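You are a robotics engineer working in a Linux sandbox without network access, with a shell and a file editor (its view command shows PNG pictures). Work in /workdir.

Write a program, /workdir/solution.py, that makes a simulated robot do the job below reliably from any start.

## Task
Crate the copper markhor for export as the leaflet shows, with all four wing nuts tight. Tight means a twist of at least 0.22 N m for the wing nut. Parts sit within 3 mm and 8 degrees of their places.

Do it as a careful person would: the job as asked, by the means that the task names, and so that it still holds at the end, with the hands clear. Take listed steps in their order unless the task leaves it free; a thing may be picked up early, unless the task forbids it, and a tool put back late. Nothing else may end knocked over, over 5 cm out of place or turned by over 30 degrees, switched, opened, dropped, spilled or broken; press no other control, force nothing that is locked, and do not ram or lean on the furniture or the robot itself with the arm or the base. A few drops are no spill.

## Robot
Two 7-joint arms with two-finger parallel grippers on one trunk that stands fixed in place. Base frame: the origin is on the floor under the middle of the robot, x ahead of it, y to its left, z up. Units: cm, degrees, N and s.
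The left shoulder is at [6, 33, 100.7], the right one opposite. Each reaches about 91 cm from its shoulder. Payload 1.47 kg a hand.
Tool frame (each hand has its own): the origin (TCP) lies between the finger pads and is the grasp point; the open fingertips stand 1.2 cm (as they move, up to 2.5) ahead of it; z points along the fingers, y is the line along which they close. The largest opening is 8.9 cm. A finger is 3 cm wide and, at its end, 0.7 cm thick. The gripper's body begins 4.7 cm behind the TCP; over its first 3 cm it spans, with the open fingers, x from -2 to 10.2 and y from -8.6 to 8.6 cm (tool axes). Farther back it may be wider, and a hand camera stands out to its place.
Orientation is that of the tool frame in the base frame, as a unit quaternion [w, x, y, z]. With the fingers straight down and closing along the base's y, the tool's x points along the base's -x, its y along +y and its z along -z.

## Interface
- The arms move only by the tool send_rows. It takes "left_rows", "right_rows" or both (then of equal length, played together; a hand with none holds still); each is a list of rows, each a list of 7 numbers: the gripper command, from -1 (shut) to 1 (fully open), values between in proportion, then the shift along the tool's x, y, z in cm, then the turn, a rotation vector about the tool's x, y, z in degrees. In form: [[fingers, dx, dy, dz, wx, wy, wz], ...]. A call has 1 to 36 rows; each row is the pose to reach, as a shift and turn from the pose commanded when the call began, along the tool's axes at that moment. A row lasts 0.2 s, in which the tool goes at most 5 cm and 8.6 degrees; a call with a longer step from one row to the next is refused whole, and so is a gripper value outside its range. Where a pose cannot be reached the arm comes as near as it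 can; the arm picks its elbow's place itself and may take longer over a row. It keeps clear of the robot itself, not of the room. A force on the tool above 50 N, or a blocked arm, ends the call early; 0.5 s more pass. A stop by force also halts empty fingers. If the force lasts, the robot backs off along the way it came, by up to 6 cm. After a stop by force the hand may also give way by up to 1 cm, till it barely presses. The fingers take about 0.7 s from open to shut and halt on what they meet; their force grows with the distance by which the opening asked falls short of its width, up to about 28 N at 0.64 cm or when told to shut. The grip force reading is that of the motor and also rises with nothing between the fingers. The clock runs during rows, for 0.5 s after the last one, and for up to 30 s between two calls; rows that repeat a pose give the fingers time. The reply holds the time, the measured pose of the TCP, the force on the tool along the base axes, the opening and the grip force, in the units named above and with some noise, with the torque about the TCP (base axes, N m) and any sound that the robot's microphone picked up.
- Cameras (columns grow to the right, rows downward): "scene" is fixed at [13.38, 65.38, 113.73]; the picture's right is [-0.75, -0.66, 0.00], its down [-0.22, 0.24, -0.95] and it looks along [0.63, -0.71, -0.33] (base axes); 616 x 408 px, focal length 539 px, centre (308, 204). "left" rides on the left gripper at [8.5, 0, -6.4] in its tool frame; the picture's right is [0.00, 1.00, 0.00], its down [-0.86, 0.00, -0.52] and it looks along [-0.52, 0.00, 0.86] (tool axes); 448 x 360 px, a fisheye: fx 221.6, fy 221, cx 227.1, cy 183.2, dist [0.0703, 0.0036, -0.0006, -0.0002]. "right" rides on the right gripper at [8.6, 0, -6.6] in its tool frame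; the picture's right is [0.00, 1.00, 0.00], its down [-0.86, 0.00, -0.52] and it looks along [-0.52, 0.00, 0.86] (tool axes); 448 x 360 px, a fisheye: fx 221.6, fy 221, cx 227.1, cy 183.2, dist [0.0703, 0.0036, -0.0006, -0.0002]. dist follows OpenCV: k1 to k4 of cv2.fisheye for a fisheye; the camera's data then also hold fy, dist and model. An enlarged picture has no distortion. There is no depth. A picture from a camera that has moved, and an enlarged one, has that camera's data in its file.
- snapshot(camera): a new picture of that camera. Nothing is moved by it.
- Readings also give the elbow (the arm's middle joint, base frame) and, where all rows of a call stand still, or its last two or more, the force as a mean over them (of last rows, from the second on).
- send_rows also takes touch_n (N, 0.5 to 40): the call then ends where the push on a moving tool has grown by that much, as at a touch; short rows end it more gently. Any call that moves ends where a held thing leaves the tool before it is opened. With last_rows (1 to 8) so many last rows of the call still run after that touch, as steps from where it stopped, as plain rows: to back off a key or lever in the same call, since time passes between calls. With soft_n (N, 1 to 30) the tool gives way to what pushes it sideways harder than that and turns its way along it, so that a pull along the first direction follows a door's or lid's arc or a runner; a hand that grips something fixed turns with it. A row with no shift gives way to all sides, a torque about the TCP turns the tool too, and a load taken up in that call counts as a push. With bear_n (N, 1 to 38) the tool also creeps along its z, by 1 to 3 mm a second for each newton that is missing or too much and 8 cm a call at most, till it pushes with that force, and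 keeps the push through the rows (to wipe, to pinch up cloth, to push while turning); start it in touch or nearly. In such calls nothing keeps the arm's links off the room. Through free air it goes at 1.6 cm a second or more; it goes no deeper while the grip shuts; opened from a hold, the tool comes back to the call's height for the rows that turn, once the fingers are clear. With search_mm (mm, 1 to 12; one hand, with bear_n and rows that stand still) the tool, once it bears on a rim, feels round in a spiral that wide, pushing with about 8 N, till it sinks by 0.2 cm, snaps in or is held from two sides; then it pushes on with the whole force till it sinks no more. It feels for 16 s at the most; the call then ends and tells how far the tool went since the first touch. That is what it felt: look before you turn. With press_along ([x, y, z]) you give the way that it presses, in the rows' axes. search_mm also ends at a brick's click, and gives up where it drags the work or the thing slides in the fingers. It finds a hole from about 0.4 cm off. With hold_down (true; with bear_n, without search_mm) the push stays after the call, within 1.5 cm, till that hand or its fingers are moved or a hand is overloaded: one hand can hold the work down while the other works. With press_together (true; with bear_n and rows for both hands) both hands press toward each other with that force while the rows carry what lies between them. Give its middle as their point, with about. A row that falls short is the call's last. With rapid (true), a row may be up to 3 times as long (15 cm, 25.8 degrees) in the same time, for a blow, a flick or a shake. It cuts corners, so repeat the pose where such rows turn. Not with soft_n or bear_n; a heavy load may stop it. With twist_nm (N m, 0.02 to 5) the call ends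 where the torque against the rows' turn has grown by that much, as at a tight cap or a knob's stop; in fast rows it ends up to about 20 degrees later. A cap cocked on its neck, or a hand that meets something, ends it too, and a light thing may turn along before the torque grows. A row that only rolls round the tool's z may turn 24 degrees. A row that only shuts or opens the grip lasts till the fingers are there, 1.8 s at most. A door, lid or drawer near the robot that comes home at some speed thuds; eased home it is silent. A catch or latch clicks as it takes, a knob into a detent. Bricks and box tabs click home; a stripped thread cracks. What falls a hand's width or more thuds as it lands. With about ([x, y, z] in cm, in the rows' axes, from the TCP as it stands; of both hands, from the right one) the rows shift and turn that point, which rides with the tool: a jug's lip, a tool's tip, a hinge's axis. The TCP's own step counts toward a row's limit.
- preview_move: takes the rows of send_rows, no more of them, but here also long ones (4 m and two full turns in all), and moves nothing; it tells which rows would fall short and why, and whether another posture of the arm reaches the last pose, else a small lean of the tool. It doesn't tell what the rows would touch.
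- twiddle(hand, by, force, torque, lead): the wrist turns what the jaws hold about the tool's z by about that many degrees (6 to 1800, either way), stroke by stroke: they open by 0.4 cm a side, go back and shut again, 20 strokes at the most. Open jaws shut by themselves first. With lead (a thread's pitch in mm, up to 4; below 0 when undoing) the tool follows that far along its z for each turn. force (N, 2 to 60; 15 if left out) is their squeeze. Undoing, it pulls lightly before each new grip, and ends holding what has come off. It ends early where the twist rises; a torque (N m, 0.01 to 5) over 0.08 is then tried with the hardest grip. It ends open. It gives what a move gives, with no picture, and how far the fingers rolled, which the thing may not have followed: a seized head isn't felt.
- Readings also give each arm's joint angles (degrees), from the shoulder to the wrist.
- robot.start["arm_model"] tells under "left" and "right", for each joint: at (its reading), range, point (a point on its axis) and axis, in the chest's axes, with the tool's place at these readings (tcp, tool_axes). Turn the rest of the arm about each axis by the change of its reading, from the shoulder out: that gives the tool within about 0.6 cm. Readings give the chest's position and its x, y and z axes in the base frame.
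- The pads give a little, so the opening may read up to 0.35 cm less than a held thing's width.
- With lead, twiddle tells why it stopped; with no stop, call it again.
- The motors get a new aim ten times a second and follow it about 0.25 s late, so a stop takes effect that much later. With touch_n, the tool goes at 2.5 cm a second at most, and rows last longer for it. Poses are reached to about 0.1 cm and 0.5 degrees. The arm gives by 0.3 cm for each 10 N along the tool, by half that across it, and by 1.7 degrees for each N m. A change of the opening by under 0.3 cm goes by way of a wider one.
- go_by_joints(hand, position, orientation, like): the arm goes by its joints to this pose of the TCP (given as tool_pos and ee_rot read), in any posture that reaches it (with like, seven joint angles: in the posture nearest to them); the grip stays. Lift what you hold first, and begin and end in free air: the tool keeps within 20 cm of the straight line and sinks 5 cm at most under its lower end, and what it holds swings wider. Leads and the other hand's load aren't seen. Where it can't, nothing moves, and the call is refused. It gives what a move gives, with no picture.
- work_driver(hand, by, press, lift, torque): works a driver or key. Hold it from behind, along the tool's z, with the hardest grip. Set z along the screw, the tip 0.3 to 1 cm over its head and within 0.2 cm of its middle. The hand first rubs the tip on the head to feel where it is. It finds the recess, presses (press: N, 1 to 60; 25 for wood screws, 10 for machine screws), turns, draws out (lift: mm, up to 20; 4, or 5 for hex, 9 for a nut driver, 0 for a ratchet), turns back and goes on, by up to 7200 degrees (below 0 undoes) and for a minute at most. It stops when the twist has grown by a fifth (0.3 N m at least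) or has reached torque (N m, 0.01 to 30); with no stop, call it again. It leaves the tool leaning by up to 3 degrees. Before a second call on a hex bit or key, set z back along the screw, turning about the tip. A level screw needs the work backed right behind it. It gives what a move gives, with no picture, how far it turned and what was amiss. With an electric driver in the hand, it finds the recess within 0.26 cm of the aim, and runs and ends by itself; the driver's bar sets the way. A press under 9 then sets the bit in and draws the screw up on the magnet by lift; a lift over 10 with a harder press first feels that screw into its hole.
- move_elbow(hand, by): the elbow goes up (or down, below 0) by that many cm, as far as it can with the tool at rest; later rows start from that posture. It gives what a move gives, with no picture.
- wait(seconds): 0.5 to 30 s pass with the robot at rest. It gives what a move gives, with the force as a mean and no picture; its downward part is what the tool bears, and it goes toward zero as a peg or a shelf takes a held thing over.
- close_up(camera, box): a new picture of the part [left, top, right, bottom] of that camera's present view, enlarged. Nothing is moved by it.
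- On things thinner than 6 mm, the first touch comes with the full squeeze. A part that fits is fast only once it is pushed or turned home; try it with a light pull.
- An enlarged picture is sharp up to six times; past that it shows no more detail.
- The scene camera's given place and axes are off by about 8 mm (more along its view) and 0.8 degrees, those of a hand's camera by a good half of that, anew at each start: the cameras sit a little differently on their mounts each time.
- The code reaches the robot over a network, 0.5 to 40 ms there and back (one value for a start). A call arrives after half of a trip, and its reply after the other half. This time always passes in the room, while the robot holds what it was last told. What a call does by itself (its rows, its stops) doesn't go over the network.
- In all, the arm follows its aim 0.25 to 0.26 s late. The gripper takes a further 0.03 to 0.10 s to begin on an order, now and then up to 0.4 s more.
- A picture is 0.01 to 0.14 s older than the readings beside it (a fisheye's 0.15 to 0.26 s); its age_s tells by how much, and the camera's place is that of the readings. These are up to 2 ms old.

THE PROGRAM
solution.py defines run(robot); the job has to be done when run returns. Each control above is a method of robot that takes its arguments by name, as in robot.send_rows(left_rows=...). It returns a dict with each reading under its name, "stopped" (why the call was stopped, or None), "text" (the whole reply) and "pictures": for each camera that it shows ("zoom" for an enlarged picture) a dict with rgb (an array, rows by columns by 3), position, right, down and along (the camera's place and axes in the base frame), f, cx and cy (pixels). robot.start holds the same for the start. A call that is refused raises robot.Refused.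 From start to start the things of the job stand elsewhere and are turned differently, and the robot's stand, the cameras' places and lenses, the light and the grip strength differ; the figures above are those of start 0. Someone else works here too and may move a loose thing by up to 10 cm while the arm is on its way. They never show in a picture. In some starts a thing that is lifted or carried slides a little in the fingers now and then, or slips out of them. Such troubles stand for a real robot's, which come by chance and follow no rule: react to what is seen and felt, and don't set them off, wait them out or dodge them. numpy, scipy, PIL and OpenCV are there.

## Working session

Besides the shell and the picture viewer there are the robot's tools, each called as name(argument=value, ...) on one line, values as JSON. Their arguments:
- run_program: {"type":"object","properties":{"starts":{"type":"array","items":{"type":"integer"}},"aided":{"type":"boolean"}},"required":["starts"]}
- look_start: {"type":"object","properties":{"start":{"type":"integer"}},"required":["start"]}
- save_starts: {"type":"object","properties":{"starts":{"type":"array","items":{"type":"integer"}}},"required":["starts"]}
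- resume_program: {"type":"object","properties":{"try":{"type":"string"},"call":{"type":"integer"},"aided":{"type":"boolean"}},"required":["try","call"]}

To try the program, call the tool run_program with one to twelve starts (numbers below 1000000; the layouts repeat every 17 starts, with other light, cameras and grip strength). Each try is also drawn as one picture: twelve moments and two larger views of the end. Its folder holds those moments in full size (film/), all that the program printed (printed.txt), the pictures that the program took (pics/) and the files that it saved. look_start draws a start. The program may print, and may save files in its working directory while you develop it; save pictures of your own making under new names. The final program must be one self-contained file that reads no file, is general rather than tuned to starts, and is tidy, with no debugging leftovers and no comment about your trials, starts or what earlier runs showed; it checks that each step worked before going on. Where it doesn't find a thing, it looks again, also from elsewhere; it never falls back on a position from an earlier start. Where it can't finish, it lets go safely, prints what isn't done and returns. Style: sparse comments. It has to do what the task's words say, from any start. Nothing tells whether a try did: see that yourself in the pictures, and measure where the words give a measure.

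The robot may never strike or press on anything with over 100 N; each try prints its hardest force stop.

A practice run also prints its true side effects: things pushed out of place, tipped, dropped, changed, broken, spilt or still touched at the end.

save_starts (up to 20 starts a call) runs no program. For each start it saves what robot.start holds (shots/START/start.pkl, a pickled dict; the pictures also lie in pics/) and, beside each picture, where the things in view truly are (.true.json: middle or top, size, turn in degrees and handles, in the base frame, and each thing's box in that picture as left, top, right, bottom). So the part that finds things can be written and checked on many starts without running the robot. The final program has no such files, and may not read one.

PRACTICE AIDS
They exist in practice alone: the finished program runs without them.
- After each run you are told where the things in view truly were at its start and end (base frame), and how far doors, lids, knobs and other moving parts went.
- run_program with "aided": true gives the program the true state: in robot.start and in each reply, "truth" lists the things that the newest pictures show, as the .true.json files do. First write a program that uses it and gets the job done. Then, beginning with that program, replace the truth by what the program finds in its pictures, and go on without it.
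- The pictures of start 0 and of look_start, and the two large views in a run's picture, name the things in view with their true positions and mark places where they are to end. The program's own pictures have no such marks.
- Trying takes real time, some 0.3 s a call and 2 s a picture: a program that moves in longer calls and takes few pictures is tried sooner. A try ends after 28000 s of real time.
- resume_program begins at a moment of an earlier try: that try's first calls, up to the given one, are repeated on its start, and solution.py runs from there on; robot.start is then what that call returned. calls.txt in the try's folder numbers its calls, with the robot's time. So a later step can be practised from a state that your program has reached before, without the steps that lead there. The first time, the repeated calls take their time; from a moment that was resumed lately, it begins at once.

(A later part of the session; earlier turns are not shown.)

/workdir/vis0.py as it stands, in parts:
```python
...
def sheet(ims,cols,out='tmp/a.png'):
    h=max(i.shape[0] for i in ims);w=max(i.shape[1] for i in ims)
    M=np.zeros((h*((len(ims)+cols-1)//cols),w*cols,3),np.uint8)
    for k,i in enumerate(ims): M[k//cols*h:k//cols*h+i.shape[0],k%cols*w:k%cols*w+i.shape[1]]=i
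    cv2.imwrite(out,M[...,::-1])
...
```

```bash
cd /workdir && ls && cat dev0.py && cat vis0.py
```

```text
dev0.py
m_base.py
m_cal.py
m_mark.py
m_parts.py
mont.py
pics
runs
shots
solution.py
start0
tmp
vis0.py
import time, pickle
import numpy as np, cv2
from scipy.spatial.transform import Rotation as Rot
def rv(v): return Rot.from_rotvec(np.radians(v)).as_matrix()
def tool(az, tilt=0.0, side=0.0):
    """tool x toward azimuth az; fingers tilted toward that azimuth by tilt"""
    return rv([0,0,az]) @ rv([0,-tilt,0]) @ np.diag([1.,-1,-1]) @ rv([side,0,0])
class Bot:
    def __init__(s, robot):
        s.r=robot; s.last=robot.start; s.grip={'left':1.,'right':1.}; s.log=[]
    def pose(s,h):
        q=s.last[h+'_ee_rot']
        return np.array(s.last[h+'_tool_pos']), Rot.from_quat([*q[1:],q[0]]).as_matrix()
    def call(s,name,**k):
        t=time.time()
        r=getattr(s.r,name)(**k)
        if 'left_tool_pos' in r: s.last=r
        s.dt=time.time()-t
        return r
    def rows(s,h,p,R,step=3.5,turn=8.,via=None):
        p0,R0=s.pose(h)
        d=R0.T@(np.array(p)-p0); w=np.degrees(Rot.from_matrix(R0.T@R).as_rotvec())
        n=int(max(1,np.ceil(np.linalg.norm(d)/step),np.ceil(np.linalg.norm(w)/turn)))
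        return [[s.grip[h],*(d*i/n),*(w*i/n)] for i in range(1,n+1)]
    def move(s,h,p,R,step=3.5,turn=8.,**k):
        rows=s.rows(h,p,R,step,turn)
        r=s.call('send_rows',**{h+'_rows':[list(map(float,x)) for x in rows]},**k)
        p1,R1=s.pose(h)
        print('move',h,np.round(p,2),'err',(p1-p).round(2),np.degrees(Rot.from_matrix(R1@R.T).as_rotvec()).round(1),'stop',r['stopped'],'F',r[h+'_contact_force'],'q',r[h+'_joint angles'],'t',r['clock'],'real %.1f'%s.dt,list(r['pictures']))
        return r
    def fingers(s,h,g):
        s.grip[h]=g
        return s.call('send_rows',**{h+'_rows':[[g,0,0,0,0,0,0]]})
    def pic(s,cam,box=None,tag=''):
        r=s.call('snapshot',camera=cam) if box is None else s.call('close_up',camera=cam,box=box)
        P=list(r['pictures'].values())[0]
        s.log.append(dict(P,cam=cam,box=box,tag=tag,pose={h:s.pose(h) for h in ('left','right')},truth=r.get('truth'),width={h:s.last[h+'_gripper_width'] for h in ('left','right')}))
        0 and print('pic',len(s.log)-1,cam,box,tag,P['rgb'].shape,'f',P['f'],'real %.1f'%s.dt)
        return r
    def save(s): pickle.dump(s.log,open('log.pkl','wb'))
def project(P,X):
    X=np.atleast_2d(X)-P['position']
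    x,y,z=X@P['right'],X@P['down'],X@P['along']
    if P.get('model')=='fisheye':
        r=np.hypot(x,y)+1e-12; t=np.arctan2(r,z); k=P['dist']
        td=t*(1+k[0]*t**2+k[1]*t**4+k[2]*t**6+k[3]*t**8)
        return np.c_[P['cx']+P['f']*td*x/r,P['cy']+P['fy']*td*y/r]
    return np.c_[P['cx']+P['f']*x/z,P['cy']+P['f']*y/z]
def box(u,v,w): return [int(u-w/2),int(v-w/2),int(u+w/2),int(v+w/2)]
CAM=np.array([8.55,0,-6.5]); CAMDIR=np.array([-0.516,0,0.857])
def view_pose(target,dist,az,tilt,side=0):
    R=tool(az,tilt,side)
    return np.array(target)-R@CAMDIR*dist-R@CAM,R
def zoom_at(b,h,X,half,tag=''):
    P=b.cam(h); uv=project(P,X)[0]; w=max(2*half*221/np.linalg.norm(np.array(X)-P['position']),60)
    bx=box(uv[0],uv[1],w); bx=[max(bx[0],0),max(bx[1],0),min(bx[2],448),min(bx[3],360)]
    return b.pic(h,bx,tag)
def _cam(s,h):
    if not hasattr(s,'mount'): s.mount={}
    if h not in s.mount:
        st=s.r.start; P=st['pictures'].get(h) or s.call('snapshot',camera=h)['pictures'][h]
        q=st[h+'_ee_rot']; R=Rot.from_quat([*q[1:],q[0]]).as_matrix(); p=np.array(st[h+'_tool_pos'])
        s.mount[h]=dict(P,position=R.T@(P['position']-p),**{k:R.T@P[k] for k in('right','down','along')})
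    p,R=s.pose(h); M=s.mount[h]
    return dict(M,position=p+R@M['position'],**{k:R@M[k] for k in('right','down','along')})
Bot.cam=_cam
def both(b,d,n,**k):
    rows={}
    for h in('left','right'):
        R=b.pose(h)[1]; rows[h+'_rows']=[[b.grip[h],*map(float,R.T@np.array(d)*i/n),0,0,0] for i in range(1,n+1)]+[[b.grip[h],*map(float,R.T@np.array(d)),0,0,0]]*2
    r=b.call('send_rows',**rows,**k)
    print('both',d,r['stopped'],[(r[h+'_tool_pos'],r[h+'_contact_force'],r[h+'_wrist_torque']) for h in('left','right')])
def fk(M,q):
    R=np.eye(3); t=np.array([0,0,100.7]); ax=[];pt=[]
    for i in range(7):
        a=np.array(M['axis'][i]); a=a/np.linalg.norm(a); c=np.array(M['point'][i]); ax.append(R@a); pt.append(R@c+t)
        Q=rv(a*(q[i]-M['at'][i])); t=t+R@(c-Q@c); R=R@Q
    return R@np.array(M['tcp'])+t,R@np.array(M['tool_axes']).T,np.array(ax),np.array(pt)
def ik(M,h,p,R):
    sg=1 if h=='right' else -1
    az=np.degrees(np.arctan2(p[1]+33*sg,p[0]-6)); ta=np.degrees(np.arctan2(R[1,0],R[0,0]))
    q=np.array([sg*az,30,0,90,0,55,sg*(az-ta)]); W=np.array([1,1,.5,1,.5,1,1])
    for it in range(80):
        p1,R1,ax,pt=fk(M,q)
        e=np.r_[p-p1,20*Rot.from_matrix(R@R1.T).as_rotvec()]
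        J=np.r_[np.cross(ax,p1-pt).T,20*ax.T]*W
        N=J.T@np.linalg.inv(J@J.T+.5*np.eye(6)); z=-np.radians(q)*np.array([0,0,1,0,1,0,0])*.3*(it<60)
        d=W*(N@e+z-N@J@z); q=q+np.degrees(d*min(1,.3/abs(d).max()))
    return q,np.linalg.norm(e)
def joints(b,h,p,R):
    q,e=ik(b.r.start['arm_model'][h],h,np.array(p,float),R); o=Rot.from_matrix(R).as_quat()
    r=b.call('go_by_joints',hand=h,position=list(map(float,p)),orientation=[float(o[3]),*map(float,o[:3])],like=list(map(float,q)))
    p1,R1=b.pose(h)
    print('joints',h,q.round(0),round(e,2),'->',r[h+'_joint angles'],'err',(p1-p).round(2),np.degrees(Rot.from_matrix(R1@R.T).as_rotvec()).round(1),r['stopped'],'t',r['clock'],'real %.1f'%b.dt)
def look(b,h,*a):
    joints(b,h,*view_pose(*a)); b.call('wait',seconds=.5)
import numpy as np, cv2, pickle, itertools
from scipy.spatial.transform import Rotation as Rot
def rv(v): return Rot.from_rotvec(np.radians(v)).as_matrix()
def unit(v): return v/np.linalg.norm(v,axis=-1,keepdims=True)
class View:
    def __init__(s,P):
        s.P=P; s.rgb=P['rgb']; s.img=cv2.GaussianBlur(P['rgb'].astype(np.float32),(0,0),0.8)
        s.pos=np.array(P['position'],float); s.axes=np.array([P['right'],P['down'],P['along']],float)
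        U,_,V=np.linalg.svd(s.axes); s.axes=U@V
        s.f=P['f']; s.fy=P.get('fy',s.f); s.c=np.array([P['cx'],P['cy']])-.5; s.dist=P.get('dist'); s.hand=P.get('cam')
    def eye(s,m): return s.pos+m[:3]@s.axes
    def project(s,X,m):
        C=((X-s.pos)@s.axes.T-m[:3])@rv(m[3:]).T
        if s.dist is None: return C[:,:2]/np.maximum(C[:,2:],1e-3)*[s.f,s.fy]+s.c
        r=np.hypot(C[:,0],C[:,1])+1e-12; t=np.arctan2(r,C[:,2]); k=s.dist
        td=t*(1+k[0]*t**2+k[1]*t**4+k[2]*t**6+k[3]*t**8)
        return C[:,:2]*(td/r)[:,None]*[s.f,s.fy]+s.c
    def ray(s,uv,m):
        q=(np.atleast_2d(uv)-s.c)/[s.f,s.fy]
        if s.dist is not None:
            td=np.linalg.norm(q,axis=1)+1e-12; t=td.copy(); k=s.dist
            for _ in range(8): t=td/(1+k[0]*t**2+k[1]*t**4+k[2]*t**6+k[3]*t**8)
            q=q*(np.tan(t)/td)[:,None]
        return unit(np.c_[q,np.ones(len(q))]@rv(m[3:])@s.axes)
    def plane(s,uv,m,z):
        d=s.ray(uv,m); e=s.eye(m); return e+d*((z-e[2])/d[:,2:])
    def fingers(s):
        if s.hand not in('left','right'): return None
        p,R=s.P['pose'][s.hand]; w=s.P['width'][s.hand]/2; t=tip(2*w)
        B=[[-2.2,2.2,-8.6,8.6,-12,-4.5]]
        for g in(-1,1):
            B.append([-1.8,1.8,*sorted([g*(w-.15),g*(w+1.)]),t-3.5,t+.2]); B.append([-1.8,1.8,*sorted([g*(w-.15),g*(w+2.6)]),-6,t-3.2])
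        return np.array(B).reshape(-1,3,2),p,R
def tip(w): return 2.5-5.5*(1-np.sqrt(1-((w/2-.82)/5.5)**2))
def blocked(X,eye,B,p,R):
    X=(X-p)@R; d=((eye-p)@R-X); d=np.where(abs(d)<1e-9,1e-9,d)
    a=(B[None,:,:,0]-X[:,None])/d[:,None]; b=(B[None,:,:,1]-X[:,None])/d[:,None]
    lo=np.minimum(a,b).max(2); hi=np.maximum(a,b).min(2)
    return ((hi>lo)&(hi>0)&(lo<1)).any(1)
def inside(X,B): return ((X[:,None]>B[None,:,:,0])&(X[:,None]<B[None,:,:,1])).all(2).any(1)
def box_edges(B,step):
    idx,U,T,N=[],[],[],[]
    for i,b in enumerate(B):
        for a in range(3):
            L=b[a,1]-b[a,0]; n=max(1,int(L/step)); j,k=(a+1)%3,(a+2)%3
            for sj,sk in itertools.product((0,1),repeat=2):
                u=np.zeros((n,3)); u[:,a]=(np.arange(n)+.5)/n; u[:,j]=sj; u[:,k]=sk
                X=b[:,0]+u*(b[:,1]-b[:,0]); nj=np.eye(3)[j]*(2*sj-1); nk=np.eye(3)[k]*(2*sk-1)
                ok=~(inside(X+.02*(nj-nk),B)|inside(X+.02*(nk-nj),B)|inside(X+.02*(nk+nj),B))
                for q in u[ok]: idx.append(i);U.append(q);T.append(np.eye(3)[a]);N.append([nj,nk])
    return np.array(idx),np.array(U),np.array(T),np.array(N)
def find_edges(v,uv,tg,reach):
    """strongest colour steps along the normals: offsets (N,K), strengths"""
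    n=np.c_[-tg[:,1],tg[:,0]]; r=int(np.ceil(reach))+2; o=np.arange(-r,r+1)
    prof=0
    for a in(-2,0,2):
        G=(uv[:,None]+a*tg[:,None]+o[None,:,None]*n[:,None]).astype(np.float32)
        prof=prof+cv2.remap(v.img,G[...,0],G[...,1],cv2.INTER_LINEAR,borderMode=cv2.BORDER_REPLICATE)/3
    g=np.linalg.norm(prof[:,2:]-prof[:,:-2],axis=2)/2
    a,b,c=g[:,:-2],g[:,1:-1],g[:,2:]
    pk=(b>=a)&(b>c); off=o[2:-2]+.5*(a-c)/np.minimum(a-2*b+c,-1e-6)
    return n,off,np.where(pk,b,0)
def fit(model,x,views,sigma,reaches,minstep=2.5,verbose=False):
    """model(x,v,sel)->(X,T,m) with sel None: all samples & visibility"""
    x=np.array(x,float); x0=x.copy(); sigma=np.array(sigma,float); free=np.nonzero(sigma>0)[0]
    for reach in reaches:
        obs=[]
        for v in views:
            X,T,m,vis=model(x,v,True)
            uv=v.project(X,m); tg=v.project(X+.01*T,m)-uv; sc=v.f/np.linalg.norm(X-v.eye(m),axis=1)
            H,W=v.img.shape[:2]
            ok=vis&(uv[:,0]>4)&(uv[:,0]<W-5)&(uv[:,1]>4)&(uv[:,1]<H-5)&(np.linalg.norm(tg,axis=1)>.003*sc)
            k=np.nonzero(ok)[0]
            if len(k)<2: continue
            rp=max(reach*np.median(sc[k]),2)
            n,off,st=find_edges(v,uv[k],unit(tg[k]),rp)
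            best=np.argmax(st*np.exp(-.5*(off/rp*1.5)**2)*(abs(off)<rp),1); i=np.arange(len(k))
            g=st[i,best]>minstep
            obs.append((v,k[g],n[g],(uv[k]+n*off[i,best][:,None])[g],np.minimum(st[i,best][g]/10,1),sc[k][g],len(k)))
        def res(x):
            out=[]
            for v,k,n,q,w,sc,_ in obs:
                X,T,m,_=model(x,v,False); out.append(((v.project(X[k],m)-q)*n).sum(1)/sc)
            return np.concatenate(out)
        w0=np.concatenate([o[4] for o in obs]); r=res(x)
        J=np.stack([(res(x+1e-3*np.eye(len(x))[i])-r)/1e-3 for i in free],1)
        d=np.zeros(len(free))
        for it in range(12):
            e=r+J@d; s=max(1.5*np.median(abs(e)),.015); w=w0/(1+(e/s/1.5)**2)**2/.1**2
            A=J.T@(J*w[:,None])+np.diag(1/sigma[free]**2)
            d=-np.linalg.solve(A,J.T@(w*r)+(x-x0)[free]/sigma[free]**2)
        x[free]+=d
        if verbose: print(reach,len(r),'med %.3f'%np.median(abs(e)),x.round(2))
    return x,obs,e,np.linalg.inv(A)
def draw(model,x,v,scale=1):
    X,T,m,vis=model(x,v,True); im=cv2.resize(v.rgb,None,fx=scale,fy=scale,interpolation=cv2.INTER_CUBIC)
    for u in (v.project(X[vis],m)+.5)*scale-.5:
        if abs(u).max()<5000: cv2.circle(im,tuple(np.round(u*16).astype(int)),12,(255,0,255),-1,cv2.LINE_AA,4)
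    return im
def sheet(ims,cols,out='tmp/a.png'):
    h=max(i.shape[0] for i in ims);w=max(i.shape[1] for i in ims)
    M=np.zeros((h*((len(ims)+cols-1)//cols),w*cols,3),np.uint8)
    for k,i in enumerate(ims): M[k//cols*h:k//cols*h+i.shape[0],k%cols*w:k%cols*w+i.shape[1]]=i
    cv2.imwrite(out,M[...,::-1])
def circle(c,r,n=16):
    a=np.arange(n)*2*np.pi/n; e=np.c_[np.cos(a),np.sin(a),0*a]
    return np.array(c)+r*e,np.c_[-e[:,1],e[:,0],0*a]
def cylinder(c,r,z0,z1,eye,n):
    d=unit(np.array([c[0]-eye[0],c[1]-eye[1],0.])); s=np.array([-d[1],d[0],0])
    X=np.array([[c[0],c[1],z] for z in np.linspace(z0,z1,n)])
    return np.r_[X+r*s,X-r*s],np.tile([0,0,1.],(2*n,1))
```

```bash
cd /workdir && cat m_base.py m_parts.py m_cal.py m_mark.py mont.py
```

```text
from vis0 import *
np.set_printoptions(suppress=True,linewidth=160)
L=pickle.load(open('runs/006_start0/log.pkl','rb'))
V=[View(P) for P in L if P['tag']=='base']
def boxes(x):
    a,b,zt,t,zf=x[9:14]
    return np.array([[-a,a,-b,b,zf-.8,zf],[-a,-a+t,-b,b,zf,zt],[a-t,a,-b,b,zf,zt],[-a,a,-b,-b+t,zf,zt],[-a,a,b-t,b,zf,zt]]).reshape(-1,3,2)
x=np.array([0,0,0,0,0,0, 74.3,-3.5,0, 8.1,11.1,76.7,.4,76.2, 6.3,9.3,85.8,.27,.3, 3.5,76.9,.2,0,0])
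idx,U,T0,N=box_edges(boxes(x),.5)
keep=(idx>0); idx,U,T0,N=idx[keep],U[keep],T0[keep],N[keep]
RODS=False
def model(x,v,full):
    m=x[:6]; p=np.array([x[6],x[7],0]); R=rv([0,0,x[8]]); B=boxes(x); eye=v.eye(m); e=(eye-p)@R
    X=B[idx,:,0]+U*(B[idx,:,1]-B[idx,:,0]); T=T0
    front=((e-X)[:,None]*N).sum(2)>0
    vis=front.sum(1)==1
    outer=(abs(X[:,0])>x[9]-.01)|(abs(X[:,1])>x[10]-.01)
    if not RODS: vis=vis&outer
    else:
        vis=front.any(1)
        for i in(-1,1):
            for j in(-1,1):
                c=[i*x[14],j*x[15],x[16]]
                for Y,S in(circle(c,x[17]),cylinder(c,x[18],77,83,e,12)):
                    X=np.r_[X,Y];T=np.r_[T,S];vis=np.r_[vis,np.ones(len(Y),bool)]
            Y,S=circle([i*x[19]+x[22],x[23],x[20]],x[21],10);X=np.r_[X,Y];T=np.r_[T,S];vis=np.r_[vis,np.ones(len(Y),bool)]
    X=X@R.T+p
    if full: vis=vis&~blocked(X,eye,*v.fingers())
    return X,T@R.T,m,vis
sig=np.array([.5,.5,.5,.6,.6,.6,3,3,2,1,1,1,0,0, 0,0,0,0,0,0,0,0,0,0])
x,*_=fit(model,x,V[::5],sig,[2,2,1.5,1,.5,.5],verbose=True)
x,*_=fit(model,x,V,sig*2,[.5,.3,.3,.2],verbose=True)
RODS=True
sig=np.array([.5,.5,.5,.6,.6,.6,3,3,2,1,1,1,.2,0, 1,1,1,.1,.1,.5,.5,.1,.3,.3])
x,obs,e,C=fit(model,x,V,sig*2,[.5,.4,.3,.3,.2,.15,.1,.1],verbose=True)
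print(np.sqrt(np.diag(C)).round(3))
sheet([draw(model,x,V[i]) for i in (2,4,9,12,17,19)],3)
from vis0 import *
np.set_printoptions(suppress=True,linewidth=160)
L=pickle.load(open('runs/007_start0/log.pkl','rb'))
MOUNT={'right':np.array([-0.13,0.51,0.07,-0.07,0.05,-0.1]),'left':np.zeros(6)}
def mk(boxes,x,step,extra=None,cal=False,keep=None):
    idx,U,T0,N=box_edges(boxes(x),step)
    if keep is not None:
        B=boxes(x); k=keep(B[idx,:,0]+U*(B[idx,:,1]-B[idx,:,0])); idx,U,T0,N=idx[k],U[k],T0[k],N[k]
    def model(x,v,full):
        m=x[-6:] if cal else MOUNT[v.hand]; p=np.array([x[0],x[1],74]); R=rv([0,0,x[2]]); B=boxes(x); eye=v.eye(m); e=(eye-p)@R
        X=B[idx,:,0]+U*(B[idx,:,1]-B[idx,:,0]); T=T0; nud=N.sum(1)*.02
        if extra:
            for Y,S in extra(x,e): X=np.r_[X,Y];T=np.r_[T,S];nud=np.r_[nud,np.tile([0,0,.02],(len(Y),1))]
        vis=None
        if full: vis=~blocked(X+nud,e,B,np.zeros(3),np.eye(3))&~blocked(X@R.T+p,eye,*v.fingers())
        return X@R.T+p,T@R.T,m,vis
    return model
def views(*t): return [View(P) for P in L if P['tag'] in t]
ims=[]
def go(name,boxes,x,sig,V,step,extra=None,reach=[.5,.3,.2,.15,.1,.1],show=(0,),**k):
    model=mk(boxes,np.array(x,float),step,extra,**k); x,obs,e,C=fit(model,x,V,sig,reach)
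    print(name,x.round(3),'med %.3f'%np.median(abs(e)))
    for i in show: ims.append(draw(model,x,V[i]))
    return x
def pal(x):
    a,b,zt,t,zf=8.19,11.17,2.57,.47,2
    return np.array([[-a,a,-b,b,zf-.8,zf],[-a,-a+t,-b,b,zf,zt],[a-t,a,-b,b,zf,zt],[-a,a,-b,-b+t,zf,zt],[-a,a,b-t,b,zf,zt]]).reshape(-1,3,2)
def rods(x,e):
    for i in(-1,1):
        for j in(-1,1):
            c=[i*6.35,j*9.33,11.51]; yield circle(c,.19); yield cylinder(c,.29,3,9,e,12)
x=go('pallet-left',pal,[75.4,-4.94,0,0,0,0,0,0,0],[1,1,1,1,1,1,1,1,1],views('base'),.5,rods,[1,.6,.4,.3,.2,.1,.1],cal=True,keep=lambda X:X[:,2]>2.5,show=())
MOUNT['left']=x[-6:]
def post(x):
    a,g,c,h=x[3:7]
    return np.array([[-c,c,-c,c,0,h]]+[[*sorted([i*g,i*a]),*sorted([j*g,j*a]),0,h] for i in(-1,1) for j in(-1,1)]).reshape(-1,3,2)
V=views('post')
for p,vs in(([57.6,12.8,-64],V[::2]),([67.2,19.1,-64],V[1::2])):
    go('post',post,p+[1.3,.4,.6,7.4,.36],[1,1,5,.1,.1,.1,.3,.1],vs,.2,lambda x,e:[circle([0,0,x[6]],x[7])],reach=[.3,.2,.15,.1,.1],show=())
def slat(x):
    l,t,h,tab,top,bot=x[3:9]
    return np.array([[-l,l,-t,t,bot,top],[-l,-l+tab,-t,t,0,h],[l-tab,l,-t,t,0,h]]).reshape(-1,3,2)
go('short',slat,[63,31.5,-90,5.65,.3,3.7,1.6,3.3,.4],[1,1,3,.2,.1,.3,.3,.3,.3],views('short'),.25,reach=[.3,.2,.15,.1,.1],show=(1,))
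go('long',slat,[73.5,25,-90,8.65,.3,3.7,1.6,3.3,.4],[1,1,3,.2,.1,.3,.3,.3,.3],views('long'),.25,reach=[.3,.2,.15,.1,.1],show=(1,))
def foam(x):
    a,b,h,t,H=x[3:8]
    return np.array([[-a,a,-b,b,0,h],[-a,a,-b,-b+t,0,H],[-a,a,b-t,b,0,H]]).reshape(-1,3,2)
go('foam',foam,[59.7,5.6,-99,2.8,5.4,2.1,.7,3.3],[1,1,3,.2,.2,.5,.3,.3],views('foam'),.3,show=(1,))
def lid(x):
    a,b,h,c,d,H=x[3:9]
    return np.array([[-a,a,-b,b,0,h],[-c,c,-d,d,0,H]]).reshape(-1,3,2)
go('lid',lid,[72.8,-35.5,-99,10.7,7.7,.8,4.5,1.2,2.4,9.35,6.35,.42],[1,1,3,.2,.2,.5,.5,.3,.3,.2,.2,.2],views('lid'),.4,lambda x,e:[circle([i*x[9],j*x[10],x[5]],x[11],10) for i in(-1,1) for j in(-1,1)],show=(2,))
def nutb(x): return np.array([[-.01,.01,-.01,.01,0,.01]]).reshape(-1,3,2)
def nut(x,e):
    yield circle([0,0,x[3]],x[4],24); yield circle([0,0,x[3]],x[5],16)
    for i in(-1,1):
        for j in(-1,1):
            yield np.array([[i*u,j*x[7],x[6]] for u in(1.15,1.25,1.35)]),np.tile([1.,0,0],(3,1))
        yield np.array([[i*x[8],u,x[9]] for u in(-.05,0,.05)]),np.tile([0,1.,0],(3,1))
go('nut',nutb,[61.1,-23.6,-92,.8,.68,.38,1.8,.13,1.7,1.45],[1,1,5,.3,.1,.1,.2,.1,.1,.3],views('nut'),1,nut,reach=[.2,.15,.1,.1],show=(1,3))
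print(MOUNT)
sheet(ims,3)
src=open('m_parts.py').read().split("x=go('pallet-left'")[0]
exec(src)
import re
from dev0 import fk
st=pickle.load(open('shots/0/start.pkl','rb'))
for run in ('006','007'):
  for line in open(f'runs/{run}_start0/printed.txt'):
    m=re.match(r'move (\w+) \[(.*?)\] err \[(.*?)\].* q \[(.*?)\]',line)
    if m and np.random.rand()<.4:
        p=np.array(m[2].split(),float)+np.array(m[3].split(),float); q=np.array(m[4].split(','),float)
        print(m[1],p,(fk(st['arm_model'][m[1]],q)[0]-p).round(2))
def pro(s,X,m):
    C=((X-s.pos)@s.axes.T-m[:3])@rv(m[3:6]).T; g=1+m[6]/100
    if s.dist is None: return C[:,:2]/np.maximum(C[:,2:],1e-3)*[s.f,s.fy]*g+s.c
    r=np.hypot(C[:,0],C[:,1])+1e-12; t=np.arctan2(r,C[:,2]); k=s.dist
    td=t*(1+k[0]*t**2+k[1]*t**4+k[2]*t**6+k[3]*t**8)
    return C[:,:2]*(td/r)[:,None]*[s.f,s.fy]*g+s.c
View.project=pro
def mk2(x):
    idx,U,T0,N=box_edges(pal(x),.5); B=pal(x); X0=B[idx,:,0]+U*(B[idx,:,1]-B[idx,:,0]); k=X0[:,2]>2.5; X0,T0,N=X0[k],T0[k],N[k]
    def model(x,v,full):
        m=x[4:]; p=np.array([x[0],x[1],x[3]]); R=rv([0,0,x[2]]); eye=v.eye(m); e=(eye-p)@R
        X=X0;T=T0; vis=(((e-X0)[:,None]*N).sum(2)>0).any(1)
        for Y,S in rods(x,e): X=np.r_[X,Y];T=np.r_[T,S]; vis=np.r_[vis,np.ones(len(Y),bool)]
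        if full: vis=vis&~blocked(X@R.T+p,eye,*v.fingers())
        return X@R.T+p,T@R.T,m,vis
    return model
for run in ('006','008'):
    L=pickle.load(open(f'runs/{run}_start0/log.pkl','rb')); V=views('base')[:20]
    for sf in (0,3):
        x=np.array([75.4,-4.94,0,74,0,0,0,0,0,0,0]); x,obs,e,C=fit(mk2(x),x,V,[1,1,1,1,1,1,1,1,1,1,sf],[1,.6,.4,.3,.2,.1,.1]); print(run,x.round(2),np.median(abs(e)).round(3))
    for v in V[::(5 if run=='006' else 1)]:
        y,obs,e,C=fit(mk2(x),x,[v],[1,1,1,1]+[0]*7,[.3,.2,.1]); print('   single',y[:4].round(2),np.median(abs(e)).round(3),v.dist is None)
from vis0 import *
from scipy.optimize import least_squares
np.set_printoptions(suppress=True,linewidth=160,precision=2)
L=pickle.load(open('runs/009_start0/log.pkl','rb'))
V=[View(P) for P in L if P['tag']=='markhor']; m=np.array([-0.15,0.48,0.06,-0.05,0.05,-0.03])
O=dict(fu={0:(63,217),1:(66,219),2:(65,214),3:(106,178)},fl={0:(71,188),1:(75,208),2:(66,170),3:(130,155)},hu={0:(74,285),1:(66,279),2:(84,267),3:(98,236)},
 hl={0:(89,298),1:(79,309)},tail={0:(220,305),1:(219,300),2:(220,280),3:(200,297),4:(245,303),5:(141,236)},hornu={0:(397,160),1:(385,129),2:(403,226),3:(406,216),4:(380,125),5:(327,352)},
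 hornl={0:(375,171),1:(373,198),2:(386,154),5:(343,323)},nose={0:(228,121),1:(229,141),2:(227,130),3:(252,123),4:(202,123),5:(314,180)})
P3={}
for k,o in O.items():
    r=least_squares(lambda X:np.concatenate([V[i].project(X[None],m)[0]-u for i,u in o.items()]),[60,-9,76]); P3[k]=r.x; print(k,r.x,abs(r.fun).max().round(1))
def dlt(X,U):
    X=np.array(X,float);U=np.array(U,float);A=[]
    for x,u in zip(X,U):
        h=np.r_[x,1];A+=[np.r_[h,0*h,-u[0]*x],np.r_[0*h,h,-u[1]*x]]
    p=np.linalg.lstsq(np.array(A),U.ravel(),rcond=None)[0];P=np.r_[p,1].reshape(3,4)
    f=lambda X:(np.c_[X,np.ones(len(X))]@P.T)[:,:2]/(np.c_[X,np.ones(len(X))]@P.T)[:,2:]
    print('dlt',abs(f(X)-U).max(1)); return f
a,b=8.2,11.2
f3=dlt([[-a,b,2.6],[-a,-b,2.6],[a,-b,2.6],[-a,b,0],[-a,-b,0],[a,-b,0],[-6.35,9.35,11.5],[6.35,9.35,11.5],[6.35,-9.35,11.5],[-6.35,-9.35,11.5],[-6.35,9.35,2],[-6.35,-9.35,2],[6.35,-9.35,2],[-5.4,2.8,2],[-5.4,-2.8,2],[-5.4,2.8,5.3],[-5.4,-2.8,5.3],[5.4,-2.8,2],[5.4,2.8,5.3]],
 [(43,599),(743,735),(1032,436),(57,680),(752,813),(1042,516),(86,293),(325,45),(911,186),(682,426),(138,590),(721,706),(947,474),(366,611),(541,647),(351,514),(527,548),(733,448),(541,314)])
f4=dlt([[-a,b,2.6],[-a,-b,2.6],[a,-b,2.6],[a,b,2.6],[-a,b,0],[-a,-b,0],[a,-b,0],[-6.35,9.35,2],[-6.35,-9.35,2],[6.35,-9.35,2],[-5.4,2.8,2],[-5.4,-2.8,2],[-5.4,2.8,5.3],[-5.4,-2.8,5.3],[5.4,2.8,5.3],[5.4,-2.8,5.3]],
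 [(1082,567),(1597,682),(1831,440),(1324,314),(1086,631),(1600,747),(1834,504),(1153,557),(1582,657),(1765,469),(1321,579),(1449,608),(1315,498),(1446,526),(1474,333),(1601,363)])
U3=dict(fu=(313,229),hu=(252,285),hl=(248,349),fl=(347,254),hornu=(765,258),hornl=(787,437),tail=(423,385))
U4=dict(fu=(1310,361),hu=(1264,404),hl=(1256,456),fl=(1335,383),hornu=(1644,383),hornl=(1650,526),tail=(1383,481))
C=np.array([60.2,-9.6,76.0]); K=list(U3); X=(np.array([P3[k] for k in K])-C)@rv([0,0,9])
print('local',dict(zip(K,X.round(2).tolist())),(P3['nose']-C)@rv([0,0,9]))
for x0 in (-.3,0,.3):
    def res(p):
        Y=X@rv(p[3:6]).T+[x0,p[0],p[1]]
        return np.r_[(f3(Y+[0,0,p[2]])-[U3[k] for k in K]).ravel(),(f4(Y)-[U4[k] for k in K]).ravel()]
    r=least_squares(res,[0,5.6,3,0,0,0]); print(x0,r.x,np.sqrt((r.fun**2).mean()))
print(r.fun)
import sys
from PIL import Image
def mont(files,out,cols=2,scale=1.0):
    ims=[Image.open(f).convert('RGB') for f in files]
    ims=[i.resize((int(i.width*scale),int(i.height*scale)),Image.LANCZOS) for i in ims]
    w=max(i.width for i in ims);h=max(i.height for i in ims)
    rows=(len(ims)+cols-1)//cols
    M=Image.new('RGB',(w*cols,h*rows))
    for k,i in enumerate(ims): M.paste(i,((k%cols)*w,(k//cols)*h))
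    M.save(out)
if __name__=='__main__':
    mont(sys.argv[4:],sys.argv[1],int(sys.argv[2]),float(sys.argv[3]))
```

View /workdir/start0/pics/000_scene.png

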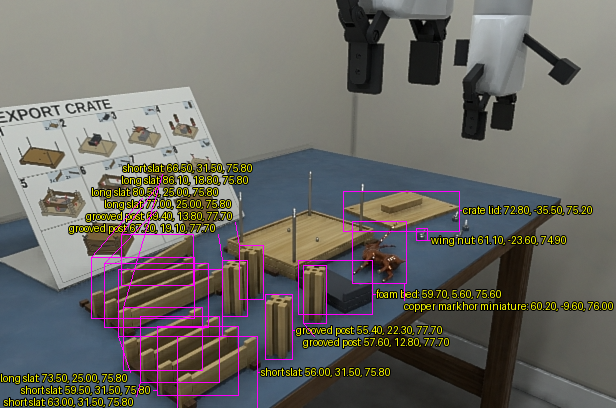

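```bash
cd /workdir && ls tmp | head -50 && python3 - <<'E'
import pickle
L=pickle.load(open('runs/009_start0/log.pkl','rb'))
for i,P in enumerate(L): print(i,P['tag'],P['cam'],P['box'],P['rgb'].shape,round(P['f']),P['position'].round(1),P['along'].round(2))
E
```

```text
a.png
b.png
0 markhor right [146, 103, 306, 263] (448, 448, 3) 576 [ 60.2  -9.6 102.1] [-0.  0. -1.]
1 nut right [303, 146, 363, 206] (448, 448, 3) 1344 [ 60.2  -9.6 102.1] [-0.  0. -1.]
2 markhor right [146, 102, 306, 263] (448, 448, 3) 572 [46.8 -9.6 98.4] [ 0.51  0.   -0.86]
3 nut right [302, 151, 362, 211] (448, 448, 3) 1353 [46.8 -9.6 98.4] [ 0.51  0.   -0.86]
4 markhor right [146, 103, 307, 263] (448, 448, 3) 574 [75.5 -9.6 97.1] [-0.59  0.   -0.81]
5 nut right [306, 143, 366, 203] (448, 448, 3) 1327 [75.5 -9.6 97.1] [-0.59  0.   -0.81]
6 markhor right [146, 102, 307, 263] (448, 448, 3) 572 [ 62.  -21.5  99.2] [-0.08  0.46 -0.89]
7 nut right [320, 183, 380, 243] (448, 448, 3) 1215 [ 62.  -21.5  99.2] [-0.08  0.46 -0.89]
8 markhor right [146, 103, 306, 263] (448, 448, 3) 576 [62.   2.2 99.2] [-0.07 -0.45 -0.89]
9 nut right [267, 123, 327, 183] (448, 448, 3) 1471 [62.   2.2 99.2] [-0.07 -0.45 -0.89]
10 markhor right [146, 102, 307, 263] (448, 448, 3) 572 [ 57.3 -17.5 100.7] [ 0.11  0.3  -0.95]
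11 nut right [247, 263, 307, 323] (448, 448, 3) 1239 [ 57.3 -17.5 100.7] [ 0.11  0.3  -0.95]
12 markhor right [147, 103, 307, 263] (448, 448, 3) 576 [ 55.9  -2.2 100.7] [ 0.16 -0.28 -0.95]
13 nut right [239, 75, 299, 135] (448, 448, 3) 1410 [ 55.9  -2.2 100.7] [ 0.16 -0.28 -0.95]
14 lid right [113, 69, 341, 297] (448, 448, 3) 373 [ 72.8 -35.5 102.1] [-0.  0. -1.]
15 lid right [170, 126, 284, 240] (448, 448, 3) 838 [ 72.8 -35.5 102.1] [-0.  0. -1.]
16 lid right [112, 69, 340, 297] (448, 448, 3) 372 [ 59.6 -35.5  98.7] [ 0.48  0.   -0.88]
17 lid right [169, 126, 283, 240] (448, 448, 3) 837 [ 59.6 -35.5  98.7] [ 0.48  0.   -0.88]
18 lid right [112, 69, 340, 297] (448, 448, 3) 372 [ 74.  -45.4 100.2] [-0.05  0.36 -0.93]
19 lid right [169, 126, 283, 240] (448, 448, 3) 837 [ 74.  -45.4 100.2] [-0.05  0.36 -0.93]
20 lid right [112, 69, 340, 297] (448, 448, 3) 372 [ 73.9 -25.7 100.3] [-0.05 -0.36 -0.93]
21 lid right [169, 126, 283, 240] (448, 448, 3) 837 [ 73.9 -25.7 100.3] [-0.05 -0.36 -0.93]
22 foam left [162, 118, 290, 247] (448, 448, 3) 733 [ 59.9   5.6 101.9] [-0.01  0.   -1.  ]
23 post left [122, 166, 195, 239] (448, 448, 3) 1219 [ 59.9   5.6 101.9] [-0.01  0.   -1.  ]
24 foam left [162, 118, 290, 246] (448, 448, 3) 739 [49.3  5.6 99.8] [ 0.4   0.   -0.92]
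25 post left [119, 151, 194, 227] (448, 448, 3) 1192 [49.3  5.6 99.8] [ 0.4   0.   -0.92]
26 foam left [162, 118, 290, 246] (448, 448, 3) 739 [54.6 14.7 99.7] [ 0.2  -0.35 -0.92]
27 post left [164, 199, 249, 283] (448, 448, 3) 1075 [54.6 14.7 99.7] [ 0.2  -0.35 -0.92]
28 foam left [162, 118, 290, 246] (448, 448, 3) 739 [ 60.9  15.  100.2] [-0.05 -0.36 -0.93]
29 post left [132, 177, 214, 260] (448, 448, 3) 1100 [ 60.9  15.  100.2] [-0.05 -0.36 -0.93]
30 short left [146, 205, 265, 324] (448, 448, 3) 695 [ 66.2  29.  101.9] [-0.01 -0.   -1.  ]
31 long left [177, 38, 339, 201] (448, 448, 3) 503 [ 66.2  29.  101.9] [-0.01 -0.   -1.  ]
32 short left [130, 199, 272, 342] (448, 448, 3) 550 [54.3 29.1 99.1] [ 0.45 -0.   -0.89]
33 long left [183, 60, 328, 206] (448, 448, 3) 592 [54.3 29.1 99.1] [ 0.45 -0.   -0.89]
34 short left [238, 164, 368, 294] (448, 448, 3) 621 [62.5 38.9 99.7] [ 0.13 -0.38 -0.92]
35 long left [108, 63, 258, 213] (448, 448, 3) 566 [62.5 38.9 99.7] [ 0.13 -0.38 -0.92]
36 leaf left None (360, 448, 3) 222 [ 81.7   8.8 108.8] [ 0.71 -0.13 -0.69]
37 leaf left [163, 113, 237, 187] (448, 448, 3) 1274 [ 81.7   8.8 108.8] [ 0.71 -0.13 -0.69]
38 leaf left [208, 113, 282, 187] (448, 448, 3) 1282 [ 81.7   8.8 108.8] [ 0.71 -0.13 -0.69]
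39 leaf left [253, 113, 327, 187] (448, 448, 3) 1201 [ 81.7   8.8 108.8] [ 0.71 -0.13 -0.69]
```

```bash
cd /workdir && python3 - <<'E'
from vis0 import *
L=pickle.load(open('runs/009_start0/log.pkl','rb'))
sheet([P['rgb'] for P in L if P['tag']=='markhor'][:6],3,'tmp/m.png')
E
ls runs runs/00[1-5]*/pics | head -80
```

```text
runs:
001_start0
003_start2
004_start0
005_start2
006_start0
007_start0
008_start0
009_start0

runs/001_start0/pics:
000_left.json
000_left.png
000_right.json
000_right.png
000_scene.json
000_scene.png
001_zoom.json
001_zoom.png
002_zoom.json
002_zoom.png
003_zoom.json
003_zoom.png
004_zoom.json
004_zoom.png
005_zoom.json
005_zoom.png
006_zoom.json
006_zoom.png
007_zoom.json
007_zoom.png
008_zoom.json
008_zoom.png
009_zoom.json
009_zoom.png
010_zoom.json
010_zoom.png

runs/003_start2/pics:
000_left.json
000_left.png
000_right.json
000_right.png
000_scene.json
000_scene.png

runs/004_start0/pics:
000_left.json
000_left.png
000_right.json
000_right.png
000_scene.json
000_scene.png
016_right.json
016_right.png
017_zoom.json
017_zoom.png
018_scene.json
018_scene.png
020_right.json
020_right.png
022_right.json
022_right.png
023_scene.json
023_scene.png

runs/005_start2/pics:
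000_left.json
000_left.png
000_right.json
000_right.png
000_scene.json
000_scene.png
008_left.json
008_left.png
009_scene.json
009_scene.png
010_zoom.json
010_zoom.png
011_zoom.json
```

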